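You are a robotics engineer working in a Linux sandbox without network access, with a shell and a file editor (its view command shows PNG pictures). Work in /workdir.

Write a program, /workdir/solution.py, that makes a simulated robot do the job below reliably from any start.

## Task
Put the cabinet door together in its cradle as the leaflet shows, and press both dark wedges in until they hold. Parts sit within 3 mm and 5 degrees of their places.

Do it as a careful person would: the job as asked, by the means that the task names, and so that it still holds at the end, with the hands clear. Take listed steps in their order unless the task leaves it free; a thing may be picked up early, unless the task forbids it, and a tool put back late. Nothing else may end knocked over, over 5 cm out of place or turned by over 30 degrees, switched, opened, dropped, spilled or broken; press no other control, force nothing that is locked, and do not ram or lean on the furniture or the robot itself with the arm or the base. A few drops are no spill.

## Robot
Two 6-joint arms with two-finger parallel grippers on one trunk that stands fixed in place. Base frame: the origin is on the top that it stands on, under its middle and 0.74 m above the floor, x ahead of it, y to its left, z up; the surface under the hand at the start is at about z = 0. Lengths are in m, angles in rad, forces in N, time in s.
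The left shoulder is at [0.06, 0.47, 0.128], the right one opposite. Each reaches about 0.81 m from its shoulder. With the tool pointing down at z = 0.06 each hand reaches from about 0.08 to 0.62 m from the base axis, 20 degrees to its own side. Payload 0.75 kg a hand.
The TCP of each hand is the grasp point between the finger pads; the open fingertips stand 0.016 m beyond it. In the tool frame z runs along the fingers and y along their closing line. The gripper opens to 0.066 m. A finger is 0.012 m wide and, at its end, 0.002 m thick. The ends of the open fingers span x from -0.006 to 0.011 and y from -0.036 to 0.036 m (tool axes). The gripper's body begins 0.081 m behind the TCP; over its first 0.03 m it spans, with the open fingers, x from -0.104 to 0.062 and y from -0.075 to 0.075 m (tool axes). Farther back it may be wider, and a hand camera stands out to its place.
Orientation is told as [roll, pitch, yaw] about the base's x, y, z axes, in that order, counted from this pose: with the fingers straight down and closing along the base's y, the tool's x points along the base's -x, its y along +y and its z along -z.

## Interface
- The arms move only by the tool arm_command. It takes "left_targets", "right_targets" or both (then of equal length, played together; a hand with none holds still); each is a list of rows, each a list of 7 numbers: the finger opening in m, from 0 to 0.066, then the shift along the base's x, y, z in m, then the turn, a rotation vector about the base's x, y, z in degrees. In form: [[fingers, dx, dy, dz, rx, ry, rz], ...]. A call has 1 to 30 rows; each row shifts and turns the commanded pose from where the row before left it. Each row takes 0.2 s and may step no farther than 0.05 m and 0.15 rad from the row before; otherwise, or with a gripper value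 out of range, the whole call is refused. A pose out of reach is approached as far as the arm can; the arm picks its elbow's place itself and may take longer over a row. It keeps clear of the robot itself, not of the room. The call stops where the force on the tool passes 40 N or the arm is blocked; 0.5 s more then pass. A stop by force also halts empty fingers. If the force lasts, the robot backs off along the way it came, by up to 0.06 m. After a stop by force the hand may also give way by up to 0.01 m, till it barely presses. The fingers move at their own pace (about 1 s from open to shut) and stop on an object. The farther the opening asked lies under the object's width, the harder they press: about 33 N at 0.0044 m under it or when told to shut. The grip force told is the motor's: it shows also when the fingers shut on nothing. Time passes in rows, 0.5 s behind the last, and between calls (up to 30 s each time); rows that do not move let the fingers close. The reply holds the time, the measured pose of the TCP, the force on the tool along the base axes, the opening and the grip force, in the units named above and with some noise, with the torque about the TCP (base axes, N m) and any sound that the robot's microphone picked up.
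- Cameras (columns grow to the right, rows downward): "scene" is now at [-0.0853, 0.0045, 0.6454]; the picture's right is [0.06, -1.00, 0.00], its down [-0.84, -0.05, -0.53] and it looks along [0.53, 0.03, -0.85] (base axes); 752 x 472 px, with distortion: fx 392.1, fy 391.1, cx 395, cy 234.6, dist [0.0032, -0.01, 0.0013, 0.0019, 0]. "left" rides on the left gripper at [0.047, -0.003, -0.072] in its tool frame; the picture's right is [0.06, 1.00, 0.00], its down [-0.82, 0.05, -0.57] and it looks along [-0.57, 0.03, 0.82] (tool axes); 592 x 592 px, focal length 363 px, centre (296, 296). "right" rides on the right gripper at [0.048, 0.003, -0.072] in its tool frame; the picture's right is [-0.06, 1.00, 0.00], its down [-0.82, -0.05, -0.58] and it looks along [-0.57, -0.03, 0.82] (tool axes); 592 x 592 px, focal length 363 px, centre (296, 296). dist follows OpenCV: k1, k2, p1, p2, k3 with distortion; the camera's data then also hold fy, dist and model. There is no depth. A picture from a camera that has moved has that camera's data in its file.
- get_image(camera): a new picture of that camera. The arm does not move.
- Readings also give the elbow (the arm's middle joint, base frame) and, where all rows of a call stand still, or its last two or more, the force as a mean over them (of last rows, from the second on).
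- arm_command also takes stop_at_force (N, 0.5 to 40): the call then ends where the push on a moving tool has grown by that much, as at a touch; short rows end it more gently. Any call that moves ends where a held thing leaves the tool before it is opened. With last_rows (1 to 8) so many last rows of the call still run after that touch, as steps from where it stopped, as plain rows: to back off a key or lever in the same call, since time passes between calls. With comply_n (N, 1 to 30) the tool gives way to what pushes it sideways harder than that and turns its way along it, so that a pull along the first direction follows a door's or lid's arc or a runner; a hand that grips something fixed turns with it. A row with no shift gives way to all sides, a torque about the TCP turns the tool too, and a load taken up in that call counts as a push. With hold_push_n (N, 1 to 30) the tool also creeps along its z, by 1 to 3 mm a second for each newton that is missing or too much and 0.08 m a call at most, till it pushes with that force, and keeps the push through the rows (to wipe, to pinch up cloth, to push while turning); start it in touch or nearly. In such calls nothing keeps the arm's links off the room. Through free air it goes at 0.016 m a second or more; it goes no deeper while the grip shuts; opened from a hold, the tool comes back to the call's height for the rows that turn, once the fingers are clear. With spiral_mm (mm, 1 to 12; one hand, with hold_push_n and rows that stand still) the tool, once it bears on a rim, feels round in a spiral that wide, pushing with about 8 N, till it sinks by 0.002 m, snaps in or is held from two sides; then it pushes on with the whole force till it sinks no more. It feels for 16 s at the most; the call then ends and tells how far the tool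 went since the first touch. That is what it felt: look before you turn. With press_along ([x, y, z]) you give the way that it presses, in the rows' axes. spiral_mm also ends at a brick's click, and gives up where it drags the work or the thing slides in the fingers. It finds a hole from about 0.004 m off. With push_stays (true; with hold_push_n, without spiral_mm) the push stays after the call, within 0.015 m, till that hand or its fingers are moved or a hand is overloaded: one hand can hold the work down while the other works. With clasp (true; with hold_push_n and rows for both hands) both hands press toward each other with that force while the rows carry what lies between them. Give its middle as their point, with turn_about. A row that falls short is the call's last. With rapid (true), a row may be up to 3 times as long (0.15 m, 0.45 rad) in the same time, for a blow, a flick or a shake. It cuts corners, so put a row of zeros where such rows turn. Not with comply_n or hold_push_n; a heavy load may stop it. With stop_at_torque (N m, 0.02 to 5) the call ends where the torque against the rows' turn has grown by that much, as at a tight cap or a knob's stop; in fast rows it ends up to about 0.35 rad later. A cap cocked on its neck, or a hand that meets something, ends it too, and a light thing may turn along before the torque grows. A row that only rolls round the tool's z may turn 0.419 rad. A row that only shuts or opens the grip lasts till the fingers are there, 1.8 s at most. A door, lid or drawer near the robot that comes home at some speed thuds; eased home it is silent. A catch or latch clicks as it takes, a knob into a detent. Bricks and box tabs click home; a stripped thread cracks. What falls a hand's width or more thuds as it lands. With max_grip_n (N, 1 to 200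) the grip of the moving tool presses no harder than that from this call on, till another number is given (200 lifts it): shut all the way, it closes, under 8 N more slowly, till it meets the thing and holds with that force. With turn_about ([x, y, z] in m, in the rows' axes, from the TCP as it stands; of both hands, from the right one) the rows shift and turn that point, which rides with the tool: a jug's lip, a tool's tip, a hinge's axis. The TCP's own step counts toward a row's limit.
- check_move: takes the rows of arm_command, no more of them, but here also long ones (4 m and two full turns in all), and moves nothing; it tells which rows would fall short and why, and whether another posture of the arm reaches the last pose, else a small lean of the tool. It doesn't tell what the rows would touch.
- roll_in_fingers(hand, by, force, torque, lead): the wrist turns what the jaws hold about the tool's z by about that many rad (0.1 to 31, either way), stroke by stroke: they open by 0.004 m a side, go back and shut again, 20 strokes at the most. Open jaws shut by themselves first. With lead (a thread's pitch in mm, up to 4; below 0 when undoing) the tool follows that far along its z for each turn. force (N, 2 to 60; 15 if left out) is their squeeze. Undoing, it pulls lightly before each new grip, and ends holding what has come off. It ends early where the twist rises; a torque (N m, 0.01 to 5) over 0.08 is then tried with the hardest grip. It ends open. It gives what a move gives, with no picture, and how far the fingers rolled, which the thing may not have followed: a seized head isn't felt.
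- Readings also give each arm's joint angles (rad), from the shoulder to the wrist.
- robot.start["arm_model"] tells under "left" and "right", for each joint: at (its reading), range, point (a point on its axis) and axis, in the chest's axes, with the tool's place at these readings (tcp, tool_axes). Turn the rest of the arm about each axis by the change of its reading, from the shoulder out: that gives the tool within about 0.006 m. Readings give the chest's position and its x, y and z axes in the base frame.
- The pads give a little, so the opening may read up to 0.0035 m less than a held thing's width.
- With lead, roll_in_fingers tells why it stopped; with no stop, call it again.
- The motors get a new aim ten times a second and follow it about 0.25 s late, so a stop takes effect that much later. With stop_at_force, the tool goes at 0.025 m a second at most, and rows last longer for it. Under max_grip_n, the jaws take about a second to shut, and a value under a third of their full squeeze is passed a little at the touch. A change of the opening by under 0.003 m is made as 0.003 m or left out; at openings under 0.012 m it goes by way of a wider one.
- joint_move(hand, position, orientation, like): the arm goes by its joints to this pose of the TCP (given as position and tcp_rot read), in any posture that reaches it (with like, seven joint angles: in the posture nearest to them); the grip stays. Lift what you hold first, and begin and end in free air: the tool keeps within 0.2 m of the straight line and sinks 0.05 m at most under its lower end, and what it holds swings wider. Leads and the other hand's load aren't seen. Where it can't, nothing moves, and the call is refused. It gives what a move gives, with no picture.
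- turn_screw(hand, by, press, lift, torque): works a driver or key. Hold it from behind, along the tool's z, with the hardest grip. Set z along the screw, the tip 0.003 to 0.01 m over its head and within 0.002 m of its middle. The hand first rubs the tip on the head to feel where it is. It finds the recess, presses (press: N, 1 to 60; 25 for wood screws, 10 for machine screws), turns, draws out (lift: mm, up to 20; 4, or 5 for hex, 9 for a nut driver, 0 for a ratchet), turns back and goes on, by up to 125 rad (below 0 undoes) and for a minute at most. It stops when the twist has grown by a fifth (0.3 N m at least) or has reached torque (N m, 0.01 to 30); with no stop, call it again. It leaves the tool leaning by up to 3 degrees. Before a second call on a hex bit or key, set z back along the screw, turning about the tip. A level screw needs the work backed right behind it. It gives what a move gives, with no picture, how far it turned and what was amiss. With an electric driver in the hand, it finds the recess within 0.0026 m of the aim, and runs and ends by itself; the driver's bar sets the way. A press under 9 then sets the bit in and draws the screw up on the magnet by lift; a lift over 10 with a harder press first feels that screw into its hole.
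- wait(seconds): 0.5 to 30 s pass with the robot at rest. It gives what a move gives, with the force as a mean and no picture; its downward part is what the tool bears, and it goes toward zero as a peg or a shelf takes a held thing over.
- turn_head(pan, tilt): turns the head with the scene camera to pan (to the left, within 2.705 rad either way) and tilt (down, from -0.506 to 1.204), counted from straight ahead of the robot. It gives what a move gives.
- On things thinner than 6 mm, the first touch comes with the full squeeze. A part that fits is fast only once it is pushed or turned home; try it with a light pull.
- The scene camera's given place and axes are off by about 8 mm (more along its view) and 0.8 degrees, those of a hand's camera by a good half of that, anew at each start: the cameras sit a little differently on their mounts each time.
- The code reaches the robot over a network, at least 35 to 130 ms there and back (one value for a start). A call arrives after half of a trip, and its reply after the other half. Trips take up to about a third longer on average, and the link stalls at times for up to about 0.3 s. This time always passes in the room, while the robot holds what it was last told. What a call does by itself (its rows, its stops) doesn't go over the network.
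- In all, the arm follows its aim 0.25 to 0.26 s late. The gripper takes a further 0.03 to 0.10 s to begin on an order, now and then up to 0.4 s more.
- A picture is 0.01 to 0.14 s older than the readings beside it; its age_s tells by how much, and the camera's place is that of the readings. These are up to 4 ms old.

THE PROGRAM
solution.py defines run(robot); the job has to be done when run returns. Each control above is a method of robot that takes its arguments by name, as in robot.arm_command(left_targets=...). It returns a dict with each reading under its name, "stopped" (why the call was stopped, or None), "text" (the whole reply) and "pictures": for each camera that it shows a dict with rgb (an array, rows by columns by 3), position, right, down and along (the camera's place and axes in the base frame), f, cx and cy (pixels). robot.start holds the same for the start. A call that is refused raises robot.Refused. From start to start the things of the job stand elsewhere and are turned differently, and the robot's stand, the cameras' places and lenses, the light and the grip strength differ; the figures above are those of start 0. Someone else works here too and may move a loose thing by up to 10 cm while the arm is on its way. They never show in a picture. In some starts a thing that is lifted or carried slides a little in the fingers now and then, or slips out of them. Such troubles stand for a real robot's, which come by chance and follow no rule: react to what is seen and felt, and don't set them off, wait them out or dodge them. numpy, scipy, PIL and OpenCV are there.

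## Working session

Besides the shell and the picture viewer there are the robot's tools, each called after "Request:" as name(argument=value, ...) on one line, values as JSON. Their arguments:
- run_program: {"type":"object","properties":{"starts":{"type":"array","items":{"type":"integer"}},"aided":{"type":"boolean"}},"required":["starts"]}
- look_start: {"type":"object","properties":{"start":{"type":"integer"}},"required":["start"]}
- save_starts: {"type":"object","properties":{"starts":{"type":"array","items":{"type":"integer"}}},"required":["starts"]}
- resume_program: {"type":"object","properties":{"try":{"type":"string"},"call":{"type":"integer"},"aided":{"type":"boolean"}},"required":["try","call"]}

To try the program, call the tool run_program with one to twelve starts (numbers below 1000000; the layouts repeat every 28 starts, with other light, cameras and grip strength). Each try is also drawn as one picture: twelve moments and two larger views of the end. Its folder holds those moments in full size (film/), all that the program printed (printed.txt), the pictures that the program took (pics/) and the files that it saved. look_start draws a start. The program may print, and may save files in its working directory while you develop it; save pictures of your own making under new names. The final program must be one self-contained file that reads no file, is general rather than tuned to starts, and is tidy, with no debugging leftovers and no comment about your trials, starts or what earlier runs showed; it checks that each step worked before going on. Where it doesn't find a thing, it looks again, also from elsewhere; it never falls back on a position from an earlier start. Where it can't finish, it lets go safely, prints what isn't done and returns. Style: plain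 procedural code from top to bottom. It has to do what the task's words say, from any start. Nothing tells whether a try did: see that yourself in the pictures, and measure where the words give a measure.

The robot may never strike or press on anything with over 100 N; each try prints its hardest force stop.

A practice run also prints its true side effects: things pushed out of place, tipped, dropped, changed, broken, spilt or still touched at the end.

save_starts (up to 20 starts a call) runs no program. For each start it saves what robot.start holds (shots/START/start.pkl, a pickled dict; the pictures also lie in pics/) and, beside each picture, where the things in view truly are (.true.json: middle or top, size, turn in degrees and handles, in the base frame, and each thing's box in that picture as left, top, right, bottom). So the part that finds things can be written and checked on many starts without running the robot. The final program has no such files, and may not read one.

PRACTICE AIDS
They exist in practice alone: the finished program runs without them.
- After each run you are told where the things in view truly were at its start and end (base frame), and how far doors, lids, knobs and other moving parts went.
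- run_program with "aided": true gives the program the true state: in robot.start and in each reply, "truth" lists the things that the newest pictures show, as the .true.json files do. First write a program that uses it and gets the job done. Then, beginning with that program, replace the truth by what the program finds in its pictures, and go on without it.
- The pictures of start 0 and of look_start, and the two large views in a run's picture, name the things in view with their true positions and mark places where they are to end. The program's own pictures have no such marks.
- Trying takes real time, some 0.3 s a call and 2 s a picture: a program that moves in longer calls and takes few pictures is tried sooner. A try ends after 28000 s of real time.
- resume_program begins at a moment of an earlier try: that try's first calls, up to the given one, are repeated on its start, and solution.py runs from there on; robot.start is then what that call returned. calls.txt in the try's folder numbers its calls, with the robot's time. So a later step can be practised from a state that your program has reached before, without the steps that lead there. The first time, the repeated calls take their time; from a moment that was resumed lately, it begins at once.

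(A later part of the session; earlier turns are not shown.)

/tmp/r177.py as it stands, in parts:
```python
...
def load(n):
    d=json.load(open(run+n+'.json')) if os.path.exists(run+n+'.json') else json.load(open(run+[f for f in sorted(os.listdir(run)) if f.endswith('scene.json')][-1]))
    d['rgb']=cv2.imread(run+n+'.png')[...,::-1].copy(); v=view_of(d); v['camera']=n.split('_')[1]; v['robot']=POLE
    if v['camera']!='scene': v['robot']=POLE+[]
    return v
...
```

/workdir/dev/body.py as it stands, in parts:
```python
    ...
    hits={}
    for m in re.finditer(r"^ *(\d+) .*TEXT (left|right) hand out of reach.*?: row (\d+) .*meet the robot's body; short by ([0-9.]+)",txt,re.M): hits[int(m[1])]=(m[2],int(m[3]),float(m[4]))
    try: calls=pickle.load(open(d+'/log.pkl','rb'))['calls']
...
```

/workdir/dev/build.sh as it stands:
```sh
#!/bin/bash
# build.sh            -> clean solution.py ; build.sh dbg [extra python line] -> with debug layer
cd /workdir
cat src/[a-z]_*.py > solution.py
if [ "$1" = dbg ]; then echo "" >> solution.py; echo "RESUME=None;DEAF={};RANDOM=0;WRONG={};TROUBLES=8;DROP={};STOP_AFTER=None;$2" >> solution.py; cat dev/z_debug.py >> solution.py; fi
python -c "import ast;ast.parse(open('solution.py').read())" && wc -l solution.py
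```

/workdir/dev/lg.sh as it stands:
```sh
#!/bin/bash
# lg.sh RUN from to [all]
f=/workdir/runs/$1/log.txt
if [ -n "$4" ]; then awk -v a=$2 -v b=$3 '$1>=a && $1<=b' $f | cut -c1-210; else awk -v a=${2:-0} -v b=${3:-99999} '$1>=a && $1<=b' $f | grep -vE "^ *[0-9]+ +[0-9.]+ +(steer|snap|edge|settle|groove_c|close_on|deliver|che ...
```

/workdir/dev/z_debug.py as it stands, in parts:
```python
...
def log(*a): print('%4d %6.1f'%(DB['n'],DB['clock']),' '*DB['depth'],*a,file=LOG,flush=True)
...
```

```bash
cd /workdir && sed -n 1,423p src/d_see.py
```

```text
# ---------------------------------------------------------------- pictures

def cast(bodies, eye, rays):
    """Depth, material, surface normal and body number of what each ray meets first."""
    depth = np.where(rays[:, 2] < -1e-6, -eye[2] / np.minimum(rays[:, 2], -1e-6), 9.0)
    material = np.where((depth < 5) & on_table(eye + rays * depth[:, None]), TABLE, UNKNOWN)
    normal = np.tile([0.0, 0.0, 1.0], (len(rays), 1))
    owner = np.full(len(rays), -1)
    for number, (shape, frame) in enumerate(bodies):
        start, ways = (eye - frame[:3, 3]) @ frame[:3, :3], rays @ frame[:3, :3] + 1e-12
        one, two = (shape["low"] - start) / ways, (shape["high"] - start) / ways
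        near, far = np.minimum(one, two).max(1), np.maximum(one, two).min(1)
        met = np.nonzero((near <= far) & (far > 0) & (near < depth))[0]
        if not len(met):
            continue
        planes = shape["planes"]
        slope = (ways[met] @ planes[..., :3].reshape(-1, 3).T).reshape(len(met), *planes.shape[:2])
        slope[np.abs(slope) < 1e-12] = 1e-12
        cuts = -(planes[..., :3] @ start + planes[..., 3]) / slope
        entries = np.where(slope < 0, cuts, -9)
        face, entry = entries.argmax(2), entries.max(2)
        entry[(entry > np.where(slope > 0, cuts, 9).min(2)) | (entry <= 0)] = 99
        solid = entry.argmin(1)
        rows = np.nonzero(entry.min(1) < depth[met])[0]
        met, solid = met[rows], solid[rows]
        depth[met], material[met], owner[met] = entry[rows, solid], shape["material"], number
        normal[met] = planes[solid, face[rows, solid], :3] @ frame[:3, :3].T
        for dot in shape["dots"]:
            material[met[np.linalg.norm(start + ways[met] * depth[met, None] - dot, axis=1) < 0.0038]] = WHITE
    return depth, material, normal, owner


def view_of(picture):
    """A picture without lens distortion, with its camera's told pose."""
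    rgb, focus = picture["rgb"], picture["f"]
    centre = np.array([picture["cx"], picture["cy"]]) - 0.5
    if picture.get("dist") is not None:
        lens = np.array([[focus, 0, centre[0]], [0, picture.get("fy", focus), centre[1]], [0, 0, 1]])
        ideal = np.array([[focus, 0, centre[0]], [0, focus, centre[1]], [0, 0, 1]])
        maps = cv2.initUndistortRectifyMap(lens, np.array(picture["dist"], float), None, ideal,
                                           rgb.shape[1::-1], cv2.CV_32FC1)
        rgb = cv2.remap(rgb, *maps, cv2.INTER_CUBIC, borderMode=cv2.BORDER_REPLICATE)
    u, _, v = np.linalg.svd(np.array([picture["right"], picture["down"], picture["along"]]).T)
    return {"image": cv2.GaussianBlur(rgb.astype(np.float32), (0, 0), 0.6), "focus": focus, "centre": centre,
            "size": np.array(rgb.shape[1::-1]), "pose": pose(u @ v, picture["position"]), "robot": []}


def project(view, points):
    seen = (points - view["pose"][:3, 3]) @ view["pose"][:3, :3]
    return seen[..., :2] / np.maximum(seen[..., 2:], 1e-4) * view["focus"] + view["centre"], seen[..., 2]


def rays_of(view, pixels):
    return np.c_[(pixels - view["centre"]) / view["focus"], np.ones(len(pixels))] @ view["pose"][:3, :3].T


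def look_through(view, bodies, pixels):
    return cast(bodies + view["robot"], view["pose"][:3, 3], rays_of(view, pixels))


def in_frame(view, pixels, depth):
    return (depth > 0.02) & ((pixels > 3) & (pixels < view["size"] - 4)).all(-1)


def colours_at(view, pixels):
    column, row = np.clip(np.round(pixels).astype(int), 0, view["size"] - 1).T
    return view["image"][row, column]


def table_colour(view, bodies):
    """Logarithm of the bare table's colour in this view, or None if too little of it shows."""
    pixels = np.mgrid[8:view["size"][0]:16, 8:view["size"][1]:16].reshape(2, -1).T.astype(float)
    colours = np.log(colours_at(view, pixels[look_through(view, bodies, pixels)[1] == TABLE]) + 4)
    if len(colours) < 80:
        return None
    warmth, light = colours[:, 0] - colours[:, 2], colours.mean(1)
    alike = (np.abs(warmth - warmth[:, None]) < 0.07) & (np.abs(light - light[:, None]) < 0.15)
    return np.median(colours[alike[alike.sum(1).argmax()]], 0)


# Per material: least and most warmth and redness against the table's colour, and its brightness.
LOOKS = np.array([[-9, 9, -9, 9, 0.5], [-0.3, 0.11, -9, 9, 0.62], [0.06, 0.36, -9, 9, 0.42],
                  [0.37, 9, -9, 0.145, 0.85], [0.6, 9, 0.17, 9, 0.55], [0.45, 9, 0.125, 0.23, 0.3],
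                  [0.05, 0.45, -9, 9, 1.1], [0.07, 0.36, -9, 9, 1.1], [-9, 9, -9, 9, 0.15]])


def off_colour(view, colours, material):
    """How far these colours lie outside the material's range; not above zero if within it."""
    tint = np.log(colours + 4) - view["table"]
    warmth = tint[..., 0] - tint[..., 2]
    redness = tint[..., 0] - tint[..., 1] - 0.33 * warmth
    looks = np.moveaxis(LOOKS[material], -1, 0)
    glare = np.where(colours[..., 0] > 247, 0.3, 0.0)
    return np.maximum(np.maximum(looks[0] - warmth - glare, warmth - looks[1]),
                      np.maximum(looks[2] - redness - glare, redness - looks[3]))


# ---------------------------------------------------------------- fitting edges

def edge_samples(view, bodies, numbers, gap):
    """Points about gap pixels apart on those edges of the numbered bodies that should show."""
    points = np.vstack([apply(bodies[n][1], bodies[n][0]["points"]) for n in numbers])
    ways = np.vstack([bodies[n][0]["ways"] @ bodies[n][1][:3, :3].T for n in numbers])
    pixels, depth = project(view, points)
    along = (project(view, points + 1e-4 * ways)[0] - pixels) / 1e-4
    scale = np.linalg.norm(along, axis=1)
    kept = np.nonzero(in_frame(view, pixels, depth) & (scale * depth > 0.15 * view["focus"])
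                      & (np.arange(len(points)) * 0.618034 % 1 < scale * 0.002 / gap))[0]
    kept = kept[look_through(view, bodies, pixels[kept])[0] > depth[kept] - 4e-4]
    across = along[kept, ::-1] * [1, -1] / scale[kept, None]
    far, sides, normal, _ = look_through(view, bodies, np.vstack([pixels[kept] - 1.3 * across,
                                                                  pixels[kept] + 1.3 * across]))
    far, sides, normal = far.reshape(2, -1), sides.reshape(2, -1), normal.reshape(2, -1, 3)
    light = np.log(LOOKS[sides, 4] * (0.62 + 0.38 * np.maximum(normal[..., 2], -0.5)))
    flat = ((sides[0] == sides[1]) & ((normal[0] * normal[1]).sum(1) > 0.98)
            & (np.abs(far[0] - far[1]) < 0.003 + 0.01 * depth[kept]))
    shows = ~flat & ~((sides == ROBOT) & (far < depth[kept] + 0.003)).any(0)
    step = np.where((sides != UNKNOWN).all(0), light[1] - light[0], 0)
    return {"points": points[kept][shows], "pixels": pixels[kept][shows], "depth": depth[kept][shows],
            "across": across[shows], "sides": sides[:, shows], "step": step[shows]}


def edge_slopes(view, samples, centre):
    """Pixels that each sample moves across its edge as the body is nudged about centre."""
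    ray = (samples["pixels"] - view["centre"]) / view["focus"]
    pull = np.c_[samples["across"], -(samples["across"] * ray).sum(1)] * view["focus"] / samples["depth"][:, None]
    pull = pull @ view["pose"][:3, :3].T
    return np.c_[pull, np.cross(samples["points"] - centre, pull)]


def edges_near(view, samples, reach):
    """Offsets and worths of the likeliest picture edges within reach pixels of each sample."""
    steps = np.arange(-2 * reach - 5, 2 * reach + 6) * 0.5
    line = samples["pixels"][:, None] + steps[:, None] * samples["across"][:, None]
    colours = 0
    for aside in (-1.5, 0, 1.5):
        spots = (line + aside * (samples["across"][:, ::-1] * [-1, 1])[:, None]).astype(np.float32)
        colours = colours + cv2.remap(view["image"], spots[..., 0], spots[..., 1], cv2.INTER_LINEAR,
                                      borderMode=cv2.BORDER_REPLICATE) / 3
    light = colours.mean(2)
    change = colours[:, 6:-2] - colours[:, 2:-6]
    contrast = np.sqrt((change ** 2).mean(2))
    strength = contrast / (np.maximum(light[:, :-8], light[:, 8:]) * 0.7 + 45)
    worth = strength / (strength + 0.08) * np.clip(strength / 0.04 - 0.5, 0, 1)
    for side, part in zip(samples["sides"], (np.s_[:, :-8], np.s_[:, 8:])):
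        wrong = off_colour(view, colours[part], side[:, None]) - 2 / (light[part] + 3)
        worth *= np.clip(1 - wrong / 0.15, 0.05, 1)
    shaded = (samples["sides"][0] == samples["sides"][1]) | (samples["sides"] == WHITE).any(0)
    reverse = (np.abs(samples["step"]) > 0.25)[:, None] & (change.mean(2) * samples["step"][:, None] < 0)
    worth *= np.where(reverse, np.where(shaded, 0.3, 0.7)[:, None], 1)
    before, here, after = contrast[:, :-2], contrast[:, 1:-1], contrast[:, 2:]
    worth = worth[:, 1:-1] * ((here >= before) & (here > after))
    offsets = steps[5:-5] + 0.25 * np.clip((before - after) / np.minimum(before - 2 * here + after, -1e-6), -1, 1)
    best = np.argsort(-worth, axis=1)[:, :3 + reach // 10]
    return np.take_along_axis(offsets, best, 1), np.take_along_axis(worth, best, 1)


def best_change(slopes, offsets, worth, root, reach, rng):
    """Anneals toward the change, among those that root allows, that puts most samples on edges."""
    moves = (slopes @ root).astype(np.float32)
    steps = np.arange(-2 * reach, 2 * reach + 1, dtype=np.float32) * 0.5
    gaps = (steps[None, None] - offsets.T[..., None].astype(np.float32)) ** 2
    rows = np.arange(len(moves)) * len(steps)
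    tries = np.vstack([np.zeros(6), rng.normal(size=(1500, 6)) * rng.uniform(0.5, 1.3, (1500, 1))])
    stiffness = moves.T @ moves / len(moves)
    width = max(np.sqrt(np.trace(stiffness)) / 3, 1.0)
    while True:
        table = (np.exp(gaps * np.float32(-0.5 / width ** 2)) * worth.T[..., None]).max(0).ravel()
        scatter = np.linalg.cholesky(np.linalg.inv(stiffness / (0.6 * width) ** 2 + 4 * np.eye(6)))
        for _ in range(2):
            cells = np.clip((tries.astype(np.float32) @ moves.T * 2 + 2 * reach + 0.5).astype(int), 0, 4 * reach)
            best = tries[np.argsort(0.002 * (tries ** 2).sum(1) - table[cells + rows].mean(1))[:40]]
            tries = np.vstack([best, np.repeat(best, 12, 0)
                               + rng.normal(size=(480, 6)) @ scatter.T * rng.uniform(0.2, 1, (480, 1))])
        if width <= 1:
            return root @ best[0]
        width = max(width * 0.65, 1.0)


def align(gather, start, doubt, rng):
    """Fits a pose to picture edges. gather(pose, gap) lists (view, samples, slopes) for that pose.

    Gives the pose, the weight of what was seen, and the share of the outline that was found.
    """
    frame, root, prior = start, np.linalg.cholesky(doubt), np.linalg.inv(doubt)
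    unseen = {"pose": start, "weight": np.zeros((6, 6)), "support": 0.0, "worth": 0.0, "count": 0}
    for share, width in ((1, 0), (0.35, 0), (0, 2.5), (0, 1.4), (0, 1)):
        seen = [item for item in gather(frame, 8 if share else 3) if len(item[2])]
        if sum(len(item[2]) for item in seen) < 8:
            return unseen
        slopes = np.vstack([item[2] for item in seen])
        blur = np.sqrt(((slopes @ root * share) ** 2).sum(1).mean())
        if share and blur < 1.2:
            continue
        reach = int(min(90, 3 * blur + 5))
        offsets, worth = map(np.vstack, zip(*(edges_near(view, samples, reach) for view, samples, _ in seen)))
        if share:
            frame = nudged(frame, best_change(slopes, offsets, worth, root * share, reach, rng))
            continue
        nearest = (worth * np.exp(-0.5 * (offsets / width) ** 2)).argmax(1)[:, None]
        offsets, worth = np.take_along_axis(offsets, nearest, 1)[:, 0], np.take_along_axis(worth, nearest, 1)[:, 0]
        change = np.zeros(6)
        for _ in range(4):
            trust = worth / (1 + ((offsets - slopes @ change) / (0.5 * width)) ** 2) ** 2
            weight = slopes.T @ (slopes * trust[:, None])
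            change = np.linalg.solve(weight + prior, slopes.T @ (trust * offsets) - prior @ difference(frame, start))
        frame = nudged(frame, change)
    worth = worth * (np.abs(offsets - slopes @ change) < 1.2)
    sides = np.hstack([item[1]["sides"] for item in seen])
    outline = (sides[0] != sides[1]) & (sides != UNKNOWN).all(0)
    return {"pose": frame, "weight": weight, "worth": float(worth.mean()), "count": int(outline.sum()),
            "support": float((worth[outline] > 0.2).sum() / (outline.sum() + 3))}


def fit_camera(view, fixed, others, start, doubt, rng):
    """Fits the view's pose to the fixed bodies."""
    def gather(frame, gap):
        moved = {**view, "pose": frame}
        samples = edge_samples(moved, fixed + others, range(len(fixed)), gap)
        return [(moved, samples, -edge_slopes(moved, samples, frame[:3, 3]))]
    return align(gather, start, doubt, rng)


def fit_body(views, shape, others, start, doubt, rng):
    """Fits one body's pose to several views."""
    def gather(frame, gap):
        each = [edge_samples(view, [(shape, frame)] + others, [0], gap) for view in views]
        return [(view, samples, edge_slopes(view, samples, frame[:3, 3])) for view, samples in zip(views, each)]
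    return align(gather, start, doubt, rng)


def sharpness(view, body, others):
    """The weight with which this view would fix the body's pose, going by the edges that should show."""
    samples = edge_samples(view, [body] + others, [0], 3)
    slopes, sides = edge_slopes(view, samples, body[1][:3, 3]), samples["sides"]
    worth = np.where(sides[0] == sides[1], np.clip(np.abs(samples["step"]), 0.03, 0.4), 0.7)
    return slopes.T @ (slopes * np.where((sides == UNKNOWN).any(0), 0.15, worth)[:, None])


def showing(view, points, others):
    """Which of the points lie in the picture and are not hidden."""
    pixels, depth = project(view, points)
    shown = in_frame(view, pixels, depth)
    shown[shown] = look_through(view, others, pixels[shown])[0] > depth[shown] - 0.002
    return shown


def clearest(views, body, others, count):
    """The views that show the body best, from directions that differ."""
    ways = np.array([view["pose"][:3, 3] - body[1][:3, 3] for view in views])
    far = np.linalg.norm(ways, axis=1)
    points = apply(body[1], body[0]["skin"][:40])
    worth = np.array([showing(view, points, others).mean() for view in views]) ** 2 / far ** 0.5
    ways = ways / far[:, None]
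    chosen = []
    while len(chosen) < count and worth.max() > 0:
        chosen.append(views[worth.argmax()])
        worth = worth * np.minimum(np.linalg.norm(ways - ways[worth.argmax()], axis=1) / 0.6, 1)
    return chosen


# ---------------------------------------------------------------- finding loose things

def silhouette(view, bodies):
    mask = np.zeros(view["size"][::-1], np.uint8)
    for shape, frame in bodies:
        for solid in shape["solids"]:
            pixels, depth = project(view, apply(frame, solid))
            if depth.max() > 0.01 and depth.min() > -0.01:
                corners = cv2.convexHull(np.clip(pixels, -20000, 20000).round().astype(np.int32))
                cv2.fillConvexPoly(mask, corners, 1)
    return cv2.dilate(mask, np.ones((3, 3), np.uint8)) > 0


def in_recess(view, bodies, mask):
    """Those of the masked pixels that look into a slot or groove, where wood is as dark as a wedge."""
    eye, rays = view["pose"][:3, 3], rays_of(view, np.argwhere(mask)[:, ::-1])
    fronts = eye + rays * (cast(bodies, eye, rays)[0][:, None] - 0.0015)
    sunk = np.zeros(mask.shape, np.uint8)
    for shape, frame in bodies:
        local = apply(inverse(frame), fronts)
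        sunk[mask] |= ((local > shape["low"]) & (local < shape["high"])).all(1)
    return cv2.dilate(sunk, np.ones((5, 5), np.uint8)) > 0


def evidence(view, material, known):
    """Per pixel: 1 for the material where nothing known explains it, -2 where it can't be, else about 0."""
    image = view["image"]
    bare = off_colour(view, image, TABLE) <= 0
    match = off_colour(view, image, material) <= 0
    light = np.log(image + 4).mean(2) - view["table"].mean()
    if material in (GREY, PAPER):
        match &= (light > 0.1) == (material == PAPER)
    coarse = np.mgrid[2:view["size"][0]:4, 2:view["size"][1]:4].T
    eye, rays = view["pose"][:3, 3], rays_of(view, coarse.reshape(-1, 2))
    margin = np.array([0.09, 0.04]) * (material == BROWN)
    ground = on_table(eye - rays * eye[2] / np.minimum(rays[:, 2:], -1e-6), margin).reshape(coarse.shape[:2])
    ground = cv2.resize(np.uint8(ground), image.shape[1::-1], interpolation=cv2.INTER_NEAREST) > 0
    alike = (RED, BROWN, PAPER) if material in (RED, BROWN) else (material, PAPER)
    same = [body for body in known if body[0]["material"] in alike]
    result = np.where(bare, -2.0, 0.3 if material in (GREY, PAPER) else -0.5).astype(np.float32)
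    result[silhouette(view, known)] = 0
    result[match] = ((ground | (material == PAPER)) & ~silhouette(view, same))[match]
    if material == BROWN:
        dark = (result == 1) & (light > -1.8) & (light < 0.05)
        patches = cv2.morphologyEx(np.uint8(dark), cv2.MORPH_OPEN, np.ones((3, 3)))
        result[match & (cv2.dilate(patches, np.ones((3, 3))) == 0)] = 0
        result[in_recess(view, [body for body in known if body[0]["material"] == WOOD], result == 1)] = 0
    result[silhouette(view, view["robot"])] = 0
    result[[0, -1]] = result[:, [0, -1]] = 0
    return result


def votes(views, maps, points):
    """Each view's evidence for these points."""
    result = []
    for view, found in zip(views, maps):
        seen = (points - view["pose"][:3, 3].astype(np.float32)) @ view["pose"][:3, :3].astype(np.float32)
        pixels = seen[..., :2] * (view["focus"] / np.maximum(seen[..., 2:], 1e-3)) + (view["centre"] + 0.5)
        pixels = np.clip(pixels, 0, view["size"] - 1).astype(np.int32)
        result.append(found[pixels[..., 1], pixels[..., 0]])
    return np.array(result)


def agreement(ballots):
    return ballots.sum(0) / ((ballots != 0).sum(0) + 0.15 * len(ballots))


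def resting(shape, frames, known):
    """Which of these poses of a small thing lie on the table or on a known body, and not inside one."""
    points = shape["points"][::4] @ np.swapaxes(frames[:, :3, :3], 1, 2) + frames[:, None, :3, 3]
    lowest = points[..., 2].min(1)
    result = (np.minimum(gaps_to(known, points, 0.0), lowest) < 0.004) & (lowest > -0.004)
    for body, frame in known:
        local = apply(inverse(frame), frames[:, :3, 3])
        result &= ~((local > body["low"]) & (local < body["high"])).all(1) | (body["material"] == PAPER)
    return result & on_table(frames[:, :3, 3], 0.03)


def likely_poses(views, shape, known, upright, count, rng):
    """Different poses in which the shape fills the unexplained patches of its colour."""
    maps = [evidence(view, shape["material"], known) for view in views]
    seeds = []
    for view, found in zip(views, maps):
        pixels = np.argwhere(found == 1)[:, ::-1]
        rays = rays_of(view, pixels[rng.permutation(len(pixels))[:2000]])
        rays = rays[rays[:, 2] < -0.1]
        heights = rng.uniform(0.003, 0.03, len(rays)) * rng.choice([1, 1, 1, 3, 8], len(rays))
        seeds.append(view["pose"][:3, 3] + rays * ((heights - view["pose"][2, 3]) / rays[:, 2])[:, None])
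    seeds = np.vstack(seeds).astype(np.float32)
    seeds = seeds[on_table(seeds)]
    seeds = seeds[agreement(votes(views, maps, seeds)) > 0.5]
    if not len(seeds):
        return []
    size = shape["high"] - shape["low"]
    corners = np.vstack(shape["solids"])
    rests = [np.eye(3)] if upright else [rotation((0, np.pi / 2, 0)), rotation((np.pi / 2, 0, 0)), np.eye(3)]
    rests = np.array([rest for rest in rests if upright or np.abs(rest[2] @ size) < 0.15])
    total = 4000
    leans = (rng.random((total, 1)) < 0.4) & (not upright)
    swivel = 1.2 if shape["material"] == PAPER else np.pi / (1 + upright)
    axes = (Rotation.from_rotvec(rng.normal(size=(total, 3)) * [0.2, 0.2, 0] * leans).as_matrix()
            @ about(2, rng.uniform(-1, 1, total) * swivel) @ rests[rng.integers(len(rests), size=total)])
    places = seeds[rng.integers(len(seeds), size=total)] - np.einsum(
        "nij,nj->ni", axes, shape["skin"][rng.integers(len(shape["skin"]), size=total)] * 0.6)
    places[:, 2] *= (rng.random(total) < 0.4) & (not upright)
    family = np.arange(total)
    rounds = 16
    for step, keep, samples in zip(np.geomspace(1, 0.08, rounds), np.geomspace(100, 16, rounds).astype(int),
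                                   np.geomspace(30, 120, rounds).astype(int)):
        places[:, 2] = np.maximum(places[:, 2], -(axes[:, 2] @ corners.T).min(1))
        points = np.vstack([shape["skin"][:samples], shape["halo"][:samples]])
        ballots = votes(views, maps, (points @ np.swapaxes(axes, 1, 2) + places[:, None]).astype(np.float32))
        score = agreement(ballots[..., :samples]).mean(1) + 0.4 * (ballots[..., samples:].min(0) < 0).mean(1)
        score -= ~(resting(shape, pose(axes, places), known) if shape["material"] == BROWN else on_table(places))
        order = np.argsort(-score)
        chosen = []
        for index in order[np.sort(np.unique(family[order], return_index=True)[1])]:
            alike = np.abs(np.einsum("nij,ij->nj", axes[chosen], axes[index])).min(1, initial=1) > 0.96
            if not (alike & (np.linalg.norm(places[chosen] - places[index], axis=1) < 0.1 * size.max())).any():
                chosen.append(index)
            if len(chosen) == keep:
                break
        best = [(pose(axes[index], places[index]), score[index]) for index in chosen[:count]]
        family = np.repeat(np.arange(len(chosen)), 20)
        axes, places = axes[chosen][family], places[chosen][family]
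        change = rng.normal(size=(len(family), 6)) * step * (rng.random((len(family), 6)) < 0.45)
        change[::20] = 0
        slide = np.einsum("nij,nj->ni", axes, change[:, :3] * (0.15 * size + 0.008))
        spin = np.einsum("nij,nj->ni", axes, change[:, 3:] * 0.03 / (np.sqrt(size @ size - size ** 2) + 0.04))
        level = (rng.random(len(family)) < 0.4) | upright
        slide[level, 2] = spin[level, :2] = 0
        axes, places = Rotation.from_rotvec(spin).as_matrix() @ axes, places + slide
    return best


def own_spread(frame, place, angle):
    """Like spread_of, with the doubts given along the frame's own axes."""
    axes = np.kron(np.eye(2), frame[:3, :3])
    return axes @ spread_of(place, angle) @ axes.T


def find(views, shape, known, rng, upright=False):
    """The best fit of the shape to the things in these views that are not yet known, or None."""
    size = shape["high"] - shape["low"]
    lever = np.sqrt(size @ size - size ** 2)
    best = None
    for frame, score in likely_poses(views, shape, known, upright, 6, rng):
        chosen = clearest(views, (shape, frame), known, 4)
        if score < 0.2 or (best and best["support"] > 0.55 and score < best["score"] - 0.15) or not chosen:
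            continue
        for share in (1, 0.5):
            doubt = own_spread(frame, share * (0.004 + 0.03 * size), share * 0.012 / (lever + 0.02))
            found = fit_body(chosen, shape, known, frame, doubt, rng)
            frame = found["pose"]
        if shape["material"] == BROWN and not resting(shape, frame[None], known)[0]:
            found["support"] /= 2
        found.update(score=score, merit=found["support"] + found["worth"] + score)
        if not best or found["merit"] > best["merit"]:
            best = found
    return best
```

```bash
cd /workdir && python - <<'E'
import pickle,numpy as np
np.set_printoptions(precision=2,suppress=True,linewidth=200)
for r,n,h in(('047_start5019',121,'left'),):
    L=pickle.load(open(f'runs/{r}/log.pkl','rb'));print(r)
    for c in L['calls']:
        if n-4<=c[0]<=n+8: print(c[0],c[1],c[2].get('hand'),np.round(c[2].get('like',[]),2),'->',np.array(c[3][h+'_joint angles']),np.array(c[3][h+'_position']),np.array(c[3][h+'_contact_force']).round(0),c[3][h+'_width'])
E
dev/lg.sh 047_start5019 60 100 | grep -E "pick|put|hand"; cat runs/03[3-9]*/printed.txt runs/04*/printed.txt | grep Trouble | sed -E 's/left|right/X/' | sort | uniq -c | sort -rn
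```

```text
047_start5019
117 arm_command None [] -> [ 0.78  0.53  0.    1.39  0.76  2.02 -2.3 ] [0.23 0.13 0.16] [0. 4. 6.] 0.0444
118 wait None [] -> [ 0.78  0.53  0.    1.39  0.76  2.02 -2.3 ] [0.23 0.13 0.16] [0. 2. 6.] 0.0444
121 arm_command None [] -> [ 0.78  0.53  0.    1.39  0.76  2.02 -2.3 ] [0.23 0.13 0.16] [1. 0. 1.] 0.0655
122 arm_command None [] -> [ 0.78  0.49  0.    1.3   0.82  2.12 -2.19] [0.23 0.13 0.21] [ 0.  1. -2.] 0.0655
123 joint_move left [ 0.31  0.13  0.    1.53  0.48  1.93 -1.22] -> [ 0.31  0.16  0.    1.53  0.48  1.93 -1.23] [0.33 0.29 0.22] [ 4. -0.  1.] 0.0655
124 joint_move left [-0.16 -0.2   0.    1.77  0.15  1.73 -0.25] -> [-0.15 -0.18  0.    1.76  0.14  1.74 -0.26] [0.33 0.48 0.24] [2. 0. 1.] 0.0655
125 joint_move left [ 0.   -0.61  0.    1.59  0.    1.9   0.  ] -> [-0.01 -0.6   0.    1.61  0.01  1.9  -0.01] [0.24 0.47 0.37] [-1.  1. -3.] 0.0655
126 joint_move right [ 0.77 -0.14  0.    1.51 -0.26  1.41  0.61] -> [-0.01 -0.6   0.    1.61  0.    1.9  -0.01] [0.24 0.47 0.37] [-0.  1. -2.] 0.0655
127 joint_move right [ 0.   -0.61  0.    1.59  0.    1.9   0.  ] -> [-0.01 -0.6   0.    1.61  0.    1.9  -0.01] [0.24 0.47 0.37] [ 1.  1. -1.] 0.0655
128 wait None [] -> [-0.01 -0.6   0.    1.61  0.    1.9  -0.01] [0.24 0.47 0.37] [-0.  1. -0.] 0.0655
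65 pick rail 1 left cly ap[ 0.9 -0.  -0.5] pin[-4  0 32] cost 0.7
90 put rail 1 left seat [223.94 118.9  117.  ] cost 0.5
     24 Trouble: test drop.
     21 Trouble: the fingers did not get hold of the wedge.
     13 Trouble: the wedge slipped out of the hand.
     13 Trouble: the rail slipped out of the hand.
     12 Trouble: the rail is not where it was.
     11 Trouble: the wedge is not where it was.
      7 Trouble: the wedge can't be found.
      5 Trouble: the upper stile slipped out of the hand.
      4 Trouble: the wedge can't be made out in the hand.
      4 Trouble: the rail has shifted.
      4 Trouble: a move was stopped: stopped (X hand): the held thing left the tool; the commanded pose is now the measured one.
      3 Trouble: the X arm did not get to its posture.
      2 Trouble: the end rail slipped out of the hand.
      2 Trouble: the X arm can't follow a straight line here.
      1 Trouble: the wedge stands askew.
      1 Trouble: the wedge lies where the fingers can't take it.
      1 Trouble: the panel slipped out of the hand.
      1 Trouble: the panel has turned too far in the hand.
      1 Trouble: the fingers did not get hold of the rail.
      1 Trouble: the fingers did not get hold of the end rail.
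      1 Trouble: a move was stopped: stopped in row 8 (X hand): the held thing left the tool; the commanded pose is now the measured one.
      1 Trouble: a move was stopped: stopped in row 4 (X hand): the force on the tool passed its limit at 52 N (the readings are from after the stop) (hand on the other arm); the commanded pose is now the measured one.
      1 Trouble: a move was stopped: stopped in row 3 (X hand): the force on the tool passed its limit at 50 N (the readings are from after the stop); the commanded pose is now the measured one.
      1 Trouble: a move was stopped: stopped in row 1 (X hand): the held thing left the tool; the commanded pose is now the measured one.
      1 Trouble: a move was stopped: stopped in row 1 (X hand): the force on the tool passed its limit at 42 N (the readings are from after the stop); the commanded pose is now the measured one.
```

```bash
cd /workdir && dev/build.sh dbg "TROUBLES=30;RANDOM=2"
```

```text
2765 solution.py
```

Request:
run_program(starts=[236,237,238,239,240,241,242,243,244,245,246,247])

```text
start 236: the program ran to its end; ended at 1129 s after 975 calls; force stops 0; side effects: none; picture: runs/048_start236/film.png
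truly, at the start (base frame, m): upper stile middle [0.235, -0.039, 0.023], turned -90.0 degrees; end rail middle [0.165, 0.043, 0.01], turned -167.0 degrees; middle rail middle [0.09, 0.159, 0.01], turned -47.0 degrees; end rail middle [0.377, 0.126, 0.023], turned -86.0 degrees; raised panel middle [0.334, -0.35, 0.074], turned -90.0 degrees; raised panel middle [0.398, -0.35, 0.074], turned -90.0 degrees; dark wedge middle [0.25, -0.308, 0.028], turned -90.0 degrees; dark wedge middle [0.25, -0.352, 0.028], turned -90.0 degrees; lower stile middle [0.315, -0.02, 0.035], turned -90.0 degrees; door leaflet middle [0.633, -0.105, 0.133], turned -104.0 degrees
truly, at the end (base frame, m): upper stile middle [0.315, -0.02, 0.2], turned 90.0 degrees; end rail middle [0.315, 0.13, 0.117], turned -90.0 degrees; middle rail middle [0.315, -0.02, 0.117], turned -90.0 degrees; end rail middle [0.315, -0.17, 0.117], turned 90.0 degrees; raised panel middle [0.315, -0.096, 0.116], turned -90.0 degrees; raised panel middle [0.315, 0.054, 0.116], turned -90.0 degrees; dark wedge middle [0.315, -0.189, 0.216], turned -89.0 degrees; dark wedge middle [0.315, 0.149, 0.216], turned 88.0 degrees
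Trouble: test drop.
Trouble: the panel has turned too far in the hand.
Trouble: test drop.
The door is together and both wedges hold.
calls 970 clock 1129 real 1327 cpu 172

start 237: the program ran to its end; ended at 1142 s after 1019 calls; force stops 0; side effects: none; picture: runs/048_start237/film.png
truly, at the start (base frame, m): upper stile middle [0.134, 0.068, 0.023], turned -76.0 degrees; end rail middle [0.424, 0.068, 0.01], turned 28.0 degrees; middle rail middle [0.49, 0.321, 0.01], turned 137.0 degrees; end rail middle [0.334, 0.459, 0.01], turned -112.0 degrees; raised panel middle [0.334, -0.3, 0.074], turned -90.0 degrees; raised panel middle [0.398, -0.3, 0.074], turned -90.0 degrees; dark wedge middle [0.25, -0.258, 0.028], turned -90.0 degrees; dark wedge middle [0.25, -0.302, 0.028], turned -90.0 degrees; lower stile middle [0.315, 0.03, 0.035], turned -90.0 degrees; door leaflet middle [0.67, 0.167, 0.133], turned -83.0 degrees
truly, at the end (base frame, m): upper stile middle [0.315, 0.03, 0.2], turned -90.0 degrees; end rail middle [0.315, -0.119, 0.117], turned 90.0 degrees; middle rail middle [0.315, 0.03, 0.117], turned 90.0 degrees; end rail middle [0.315, 0.18, 0.117], turned -90.0 degrees; raised panel middle [0.315, -0.045, 0.116], turned -90.0 degrees; raised panel middle [0.315, 0.104, 0.116], turned 90.0 degrees; dark wedge middle [0.315, 0.199, 0.216], turned -89.0 degrees; dark wedge middle [0.315, -0.139, 0.216], turned -90.0 degrees
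Trouble: test drop.
Trouble: test drop.
Trouble: the panel slipped out of the hand.
The door is together and both wedges hold.
calls 1012 clock 1142 real 1435 cpu 187

start 238: the program ran to its end; ended at 1536 s after 1261 calls; force stops 0; side effects: none; picture: runs/048_start238/film.png
truly, at the start (base frame, m): upper stile middle [0.207, -0.11, 0.023], turned -79.0 degrees; end rail middle [0.517, 0.148, 0.01], turned -95.0 degrees; middle rail middle [0.224, 0.3, 0.01], turned -89.0 degrees; end rail middle [0.402, 0.004, 0.01], turned -15.0 degrees; raised panel middle [0.334, -0.4, 0.074], turned -90.0 degrees; raised panel middle [0.398, -0.4, 0.074], turned -90.0 degrees; dark wedge middle [0.25, -0.358, 0.028], turned -90.0 degrees; dark wedge middle [0.25, -0.402, 0.028], turned -90.0 degrees; door leaflet middle [0.61, -0.177, 0.133], turned -73.0 degrees; lower stile middle [0.315, -0.07, 0.035], turned -90.0 degrees
truly, at the end (base frame, m): upper stile middle [0.207, -0.11, 0.023], turned -79.0 degrees; end rail middle [0.315, -0.22, 0.117], turned 90.0 degrees; middle rail middle [0.315, -0.07, 0.117], turned -90.0 degrees; end rail middle [0.315, 0.08, 0.117], turned -89.0 degrees; raised panel middle [0.315, -0.145, 0.116], turned -90.0 degrees; raised panel middle [0.442, -0.244, 0.008], turned -111.0 degrees; dark wedge middle [0.25, -0.358, 0.028], turned -90.0 degrees; dark wedge middle [0.25, -0.402, 0.028], turned -90.0 degrees
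Trouble: test drop.
Trouble: the panel lies where the fingers can't take it.
Trouble: the panel lies where the fingers can't take it.
Trouble: the panel lies where the fingers can't take it.
Trouble: the panel lies where the fingers can't take it.
Trouble: the panel lies where the fingers can't take it.
Trouble: the panel lies where the fingers can't take it.
Trouble: the panel lies where the fingers can't take it.
Trouble: the panel lies where the fingers can't take it.
Trouble: the panel lies where the fingers can't take it.
Trouble: the panel lies where the fingers can't take it.
Trouble: the panel is not where it was.
Trouble: the panel lies where the fingers can't take it.
Trouble: the panel lies where the fingers can't take it.
Trouble: the panel lies where the fingers can't take it.
Trouble: the panel lies where the fingers can't take it.
Trouble: the panel lies where the fingers can't take it.
Trouble: the panel lies where the fingers can't take it.
Trouble: the panel lies where the fingers can't take it.
Trouble: the panel lies where the fingers can't take it.
Trouble: the panel lies where the fingers can't take it.
Trouble: the panel lies where the fingers can't take it.
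Trouble: the panel lies where the fingers can't take it.
Trouble: the panel lies where the fingers can't take it.
Trouble: the panel lies where the fingers can't take it.
Trouble: the panel lies where the fingers can't take it.
Trouble: the panel lies where the fingers can't take it.
Trouble: the panel lies where the fingers can't take it.
Trouble: the panel lies where the fingers can't take it.
Trouble: the panel lies where the fingers can't take it.
Not done: panel 2, upper stile, wedge 1, wedge 2.
calls 1254 clock 1536 real 1650 cpu 282

start 239: the program ran to its end; ended at 1060 s after 915 calls; force stops 0; side effects: none; picture: runs/048_start239/film.png
truly, at the start (base frame, m): upper stile middle [0.157, 0.102, 0.023], turned -93.0 degrees; end rail middle [0.32, 0.458, 0.01], turned -139.0 degrees; middle rail middle [0.246, 0.08, 0.01], turned 171.0 degrees; end rail middle [0.588, 0.292, 0.023], turned -119.0 degrees; raised panel middle [0.334, -0.3, 0.074], turned -90.0 degrees; raised panel middle [0.398, -0.3, 0.074], turned -90.0 degrees; dark wedge middle [0.25, -0.258, 0.028], turned -90.0 degrees; dark wedge middle [0.25, -0.302, 0.028], turned -90.0 degrees; lower stile middle [0.315, 0.03, 0.035], turned -90.0 degrees; door leaflet middle [0.594, -0.099, 0.133], turned -77.0 degrees
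truly, at the end (base frame, m): upper stile middle [0.315, 0.03, 0.2], turned -90.0 degrees; end rail middle [0.315, -0.12, 0.117], turned 90.0 degrees; middle rail middle [0.315, 0.03, 0.117], turned -90.0 degrees; end rail middle [0.315, 0.18, 0.117], turned -90.0 degrees; raised panel middle [0.315, -0.045, 0.116], turned -90.0 degrees; raised panel middle [0.315, 0.105, 0.116], turned 90.0 degrees; dark wedge middle [0.315, 0.199, 0.216], turned 89.0 degrees; dark wedge middle [0.315, -0.139, 0.216], turned 90.0 degrees
Trouble: the rail slipped out of the hand.
Trouble: test drop.
Trouble: the rail has shifted.
Trouble: the rail is not where it was.
Trouble: test drop.
The door is together and both wedges hold.
calls 913 clock 1059 real 1282 cpu 160

start 240: the program ran to its end; ended at 987 s after 917 calls; force stops 0; side effects: none; picture: runs/048_start240/film.png
truly, at the start (base frame, m): upper stile middle [0.198, -0.001, 0.023], turned 99.0 degrees; end rail middle [0.544, 0.323, 0.01], turned -11.0 degrees; middle rail middle [0.345, 0.402, 0.01], turned -71.0 degrees; end rail middle [0.624, 0.498, 0.01], turned 63.0 degrees; raised panel middle [0.334, -0.3, 0.074], turned -90.0 degrees; raised panel middle [0.398, -0.3, 0.074], turned -90.0 degrees; dark wedge middle [0.25, -0.258, 0.028], turned -90.0 degrees; dark wedge middle [0.25, -0.302, 0.028], turned -90.0 degrees; lower stile middle [0.315, 0.03, 0.035], turned -90.0 degrees; door leaflet middle [0.645, -0.047, 0.133], turned -92.0 degrees
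truly, at the end (base frame, m): upper stile middle [0.315, 0.03, 0.2], turned 90.0 degrees; end rail middle [0.315, 0.18, 0.117], turned -90.0 degrees; middle rail middle [0.315, 0.03, 0.117], turned -90.0 degrees; end rail middle [0.315, -0.12, 0.117], turned 90.0 degrees; raised panel middle [0.315, -0.046, 0.116], turned -90.0 degrees; raised panel middle [0.315, 0.104, 0.116], turned 90.0 degrees; dark wedge middle [0.315, 0.199, 0.216], turned -91.0 degrees; dark wedge middle [0.315, -0.139, 0.216], turned 92.0 degrees
Trouble: test drop.
Trouble: test drop.
The door is together and both wedges hold.
calls 907 clock 987 real 1239 cpu 147

start 241: the program ran to its end; ended at 1256 s after 1059 calls; force stops 2, the hardest at 53 N; side effects: none; picture: runs/048_start241/film.png
truly, at the start (base frame, m): upper stile middle [0.245, -0.069, 0.023], turned -91.0 degrees; end rail middle [0.152, -0.08, 0.01], turned 4.0 degrees; middle rail middle [0.494, 0.222, 0.01], turned 147.0 degrees; end rail middle [0.19, 0.331, 0.01], turned 116.0 degrees; raised panel middle [0.334, -0.4, 0.074], turned -90.0 degrees; raised panel middle [0.398, -0.4, 0.074], turned -90.0 degrees; dark wedge middle [0.25, -0.358, 0.028], turned -90.0 degrees; dark wedge middle [0.25, -0.402, 0.028], turned -90.0 degrees; lower stile middle [0.315, -0.07, 0.035], turned -90.0 degrees; door leaflet middle [0.646, -0.138, 0.133], turned -77.0 degrees
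truly, at the end (base frame, m): upper stile middle [0.315, -0.069, 0.2], turned 90.0 degrees; end rail middle [0.315, 0.08, 0.117], turned -90.0 degrees; middle rail middle [0.315, -0.07, 0.117], turned 90.0 degrees; end rail middle [0.315, -0.22, 0.117], turned 90.0 degrees; raised panel middle [0.315, -0.145, 0.116], turned -90.0 degrees; raised panel middle [0.315, 0.005, 0.116], turned -90.0 degrees; dark wedge middle [0.315, 0.1, 0.216], turned 91.0 degrees; dark wedge middle [0.315, -0.239, 0.216], turned 90.0 degrees
Trouble: the rail has shifted.
Trouble: test drop.
Trouble: a move was stopped: stopped in row 5 (right hand): the force on the tool passed its limit at 46 N (the readings are from after the stop); the commanded pose is now the measured one.
Trouble: a move was stopped: stopped in row 1 (right hand): the force on the tool passed its limit at 53 N (the readings are from after the stop); the commanded pose is now the measured one.
Trouble: test drop.
Trouble: the fingers did not get hold of the wedge.
Trouble: the wedge has shifted.
The door is together and both wedges hold.
calls 1054 clock 1256 real 1567 cpu 260

start 242: the program ran to its end; ended at 1233 s after 1073 calls; force stops 0; side effects: none; picture: runs/048_start242/film.png
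truly, at the start (base frame, m): upper stile middle [0.107, 0.049, 0.023], turned -95.0 degrees; end rail middle [0.5, 0.352, 0.01], turned 173.0 degrees; middle rail middle [0.202, 0.005, 0.01], turned -6.0 degrees; end rail middle [0.389, 0.472, 0.023], turned 99.0 degrees; raised panel middle [0.334, -0.3, 0.074], turned -90.0 degrees; raised panel middle [0.398, -0.3, 0.074], turned -90.0 degrees; dark wedge middle [0.25, -0.258, 0.028], turned -90.0 degrees; dark wedge middle [0.25, -0.302, 0.028], turned -90.0 degrees; lower stile middle [0.315, 0.03, 0.035], turned -90.0 degrees; door leaflet middle [0.681, 0.095, 0.133], turned -93.0 degrees
truly, at the end (base frame, m): upper stile middle [0.315, 0.03, 0.2], turned -90.0 degrees; end rail middle [0.315, 0.18, 0.117], turned -90.0 degrees; middle rail middle [0.315, 0.03, 0.117], turned -90.0 degrees; end rail middle [0.315, -0.12, 0.117], turned 90.0 degrees; raised panel middle [0.315, -0.045, 0.116], turned -90.0 degrees; raised panel middle [0.315, 0.105, 0.116], turned -90.0 degrees; dark wedge middle [0.314, 0.199, 0.216], turned 91.0 degrees; dark wedge middle [0.316, -0.139, 0.216], turned 91.0 degrees
Trouble: test drop.
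Trouble: test drop.
The door is together and both wedges hold.
calls 1063 clock 1233 real 1569 cpu 252

start 243: the program ran to its end; ended at 1216 s after 1018 calls; force stops 0; side effects: none; picture: runs/048_start243/film.png
truly, at the start (base frame, m): upper stile middle [0.232, 0.028, 0.023], turned -92.0 degrees; end rail middle [0.471, 0.111, 0.01], turned 24.0 degrees; middle rail middle [0.471, 0.2, 0.02], turned -114.0 degrees; end rail middle [0.128, 0.017, 0.01], turned 179.0 degrees; raised panel middle [0.334, -0.35, 0.074], turned -90.0 degrees; raised panel middle [0.398, -0.35, 0.074], turned -90.0 degrees; dark wedge middle [0.25, -0.308, 0.028], turned -90.0 degrees; dark wedge middle [0.25, -0.352, 0.028], turned -90.0 degrees; lower stile middle [0.315, -0.02, 0.035], turned -90.0 degrees; door leaflet middle [0.69, -0.033, 0.133], turned -89.0 degrees
truly, at the end (base frame, m): upper stile middle [0.315, -0.02, 0.2], turned -90.0 degrees; end rail middle [0.315, 0.13, 0.117], turned -90.0 degrees; middle rail middle [0.315, -0.02, 0.117], turned -90.0 degrees; end rail middle [0.315, -0.17, 0.117], turned 90.0 degrees; raised panel middle [0.315, -0.095, 0.116], turned -90.0 degrees; raised panel middle [0.315, 0.055, 0.116], turned -90.0 degrees; dark wedge middle [0.315, -0.189, 0.216], turned -91.0 degrees; dark wedge middle [0.315, 0.149, 0.216], turned -90.0 degrees
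Trouble: test drop.
Trouble: the fingers did not get hold of the panel.
Trouble: the upper stile has shifted.
Trouble: test drop.
The door is together and both wedges hold.
calls 1010 clock 1216 real 1438 cpu 171

start 244: the program ran to its end; ended at 1154 s after 999 calls; force stops 0; side effects: none; picture: runs/048_start244/film.png
truly, at the start (base frame, m): upper stile middle [0.192, 0.03, 0.023], turned -90.0 degrees; end rail middle [0.093, 0.079, 0.01], turned 3.0 degrees; middle rail middle [0.296, 0.455, 0.01], turned 58.0 degrees; end rail middle [0.403, 0.191, 0.01], turned -29.0 degrees; raised panel middle [0.284, -0.3, 0.074], turned -90.0 degrees; raised panel middle [0.348, -0.3, 0.074], turned -90.0 degrees; dark wedge middle [0.2, -0.258, 0.028], turned -90.0 degrees; dark wedge middle [0.2, -0.302, 0.028], turned -90.0 degrees; lower stile middle [0.265, 0.03, 0.035], turned -90.0 degrees; door leaflet middle [0.627, -0.058, 0.133], turned -86.0 degrees
truly, at the end (base frame, m): upper stile middle [0.265, 0.031, 0.2], turned -90.0 degrees; end rail middle [0.265, 0.18, 0.117], turned -90.0 degrees; middle rail middle [0.265, 0.03, 0.117], turned 90.0 degrees; end rail middle [0.265, -0.12, 0.117], turned 90.0 degrees; raised panel middle [0.265, -0.044, 0.116], turned -90.0 degrees; raised panel middle [0.265, 0.106, 0.116], turned -90.0 degrees; dark wedge middle [0.265, 0.2, 0.216], turned -91.0 degrees; dark wedge middle [0.265, -0.138, 0.216], turned 90.0 degrees
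Trouble: test drop.
Trouble: the left arm can't follow a straight line here.
Trouble: the left arm can't follow a straight line here.
Trouble: the left arm can't follow a straight line here.
Trouble: the left arm can't follow a straight line here.
Trouble: the left arm can't follow a straight line here.
Trouble: the left arm can't follow a straight line here.
Trouble: the left arm can't follow a straight line here.
Trouble: the left arm can't follow a straight line here.
Trouble: test drop.
The door is together and both wedges hold.
calls 991 clock 1154 real 1423 cpu 169

start 245: the program ran to its end; ended at 997 s after 901 calls; force stops 0; side effects: door rail1 was dropped, not set down; door panel1 was dropped, not set down; picture: runs/048_start245/film.png
truly, at the start (base frame, m): upper stile middle [0.176, 0.057, 0.023], turned 79.0 degrees; end rail middle [0.446, 0.398, 0.01], turned -102.0 degrees; middle rail middle [0.435, 0.212, 0.01], turned 156.0 degrees; end rail middle [0.445, -0.067, 0.01], turned 163.0 degrees; raised panel middle [0.334, -0.3, 0.074], turned -90.0 degrees; raised panel middle [0.398, -0.3, 0.074], turned -90.0 degrees; dark wedge middle [0.25, -0.258, 0.028], turned -90.0 degrees; dark wedge middle [0.25, -0.302, 0.028], turned -90.0 degrees; lower stile middle [0.315, 0.03, 0.035], turned -90.0 degrees; door leaflet middle [0.641, 0.16, 0.133], turned -93.0 degrees
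truly, at the end (base frame, m): upper stile middle [0.315, 0.03, 0.2], turned -90.0 degrees; end rail middle [0.315, 0.18, 0.117], turned -90.0 degrees; middle rail middle [0.315, 0.03, 0.117], turned -90.0 degrees; end rail middle [0.315, -0.12, 0.117], turned 90.0 degrees; raised panel middle [0.315, -0.045, 0.116], turned -90.0 degrees; raised panel middle [0.315, 0.105, 0.116], turned -90.0 degrees; dark wedge middle [0.315, 0.199, 0.216], turned 90.0 degrees; dark wedge middle [0.315, -0.139, 0.216], turned 90.0 degrees
Trouble: test drop.
Trouble: test drop.
The door is together and both wedges hold.
calls 899 clock 997 real 1261 cpu 177

start 246: the program ran to its end; ended at 1292 s after 1112 calls; force stops 0; side effects: none; picture: runs/048_start246/film.png
truly, at the start (base frame, m): upper stile middle [0.474, -0.108, 0.023], turned 117.0 degrees; end rail middle [0.125, 0.315, 0.01], turned 110.0 degrees; middle rail middle [0.533, 0.206, 0.01], turned -3.0 degrees; end rail middle [0.301, 0.127, 0.073], turned -179.0 degrees; raised panel middle [0.334, -0.4, 0.074], turned -90.0 degrees; raised panel middle [0.398, -0.4, 0.074], turned -90.0 degrees; dark wedge middle [0.25, -0.358, 0.028], turned -90.0 degrees; dark wedge middle [0.25, -0.402, 0.028], turned -90.0 degrees; lower stile middle [0.315, -0.071, 0.035], turned -90.0 degrees
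truly, at the end (base frame, m): upper stile middle [0.315, -0.07, 0.2], turned 90.0 degrees; end rail middle [0.315, -0.22, 0.117], turned 90.0 degrees; middle rail middle [0.315, -0.07, 0.117], turned -90.0 degrees; end rail middle [0.315, 0.08, 0.117], turned -90.0 degrees; raised panel middle [0.315, 0.005, 0.116], turned 90.0 degrees; raised panel middle [0.315, -0.146, 0.116], turned 90.0 degrees; dark wedge middle [0.315, 0.099, 0.216], turned 90.0 degrees; dark wedge middle [0.315, -0.239, 0.216], turned 90.0 degrees
Trouble: the rail is not where it was.
Trouble: the end rail slipped out of the hand.
Trouble: test drop.
Trouble: the upper stile has shifted.
Trouble: test drop.
The door is together and both wedges hold.
calls 1102 clock 1292 real 1565 cpu 226

start 247: the program ran to its end; ended at 1164 s after 1024 calls; force stops 0; side effects: none; picture: runs/048_start247/film.png
truly, at the start (base frame, m): upper stile middle [0.378, 0.068, 0.023], turned -107.0 degrees; end rail middle [0.013, 0.119, 0.01], turned 105.0 degrees; middle rail middle [0.392, 0.345, 0.01], turned -25.0 degrees; end rail middle [0.128, 0.167, 0.017], turned 12.0 degrees; raised panel middle [0.234, -0.3, 0.074], turned -90.0 degrees; raised panel middle [0.298, -0.3, 0.074], turned -90.0 degrees; dark wedge middle [0.15, -0.258, 0.028], turned -90.0 degrees; dark wedge middle [0.15, -0.302, 0.028], turned -90.0 degrees; lower stile middle [0.215, 0.03, 0.035], turned -90.0 degrees; door leaflet middle [0.582, -0.004, 0.133], turned -89.0 degrees
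truly, at the end (base frame, m): upper stile middle [0.215, 0.03, 0.2], turned -90.0 degrees; end rail middle [0.215, -0.12, 0.117], turned 90.0 degrees; middle rail middle [0.215, 0.03, 0.117], turned 90.0 degrees; end rail middle [0.215, 0.18, 0.117], turned -90.0 degrees; raised panel middle [0.215, -0.045, 0.116], turned -90.0 degrees; raised panel middle [0.215, 0.105, 0.116], turned -90.0 degrees; dark wedge middle [0.215, -0.139, 0.216], turned 91.0 degrees; dark wedge middle [0.214, 0.199, 0.216], turned 90.0 degrees
Trouble: test drop.
Trouble: test drop.
Trouble: the wedge slipped out of the hand.
Trouble: the wedge has shifted.
The door is together and both wedges hold.
calls 1006 clock 1164 real 1368 cpu 176
```

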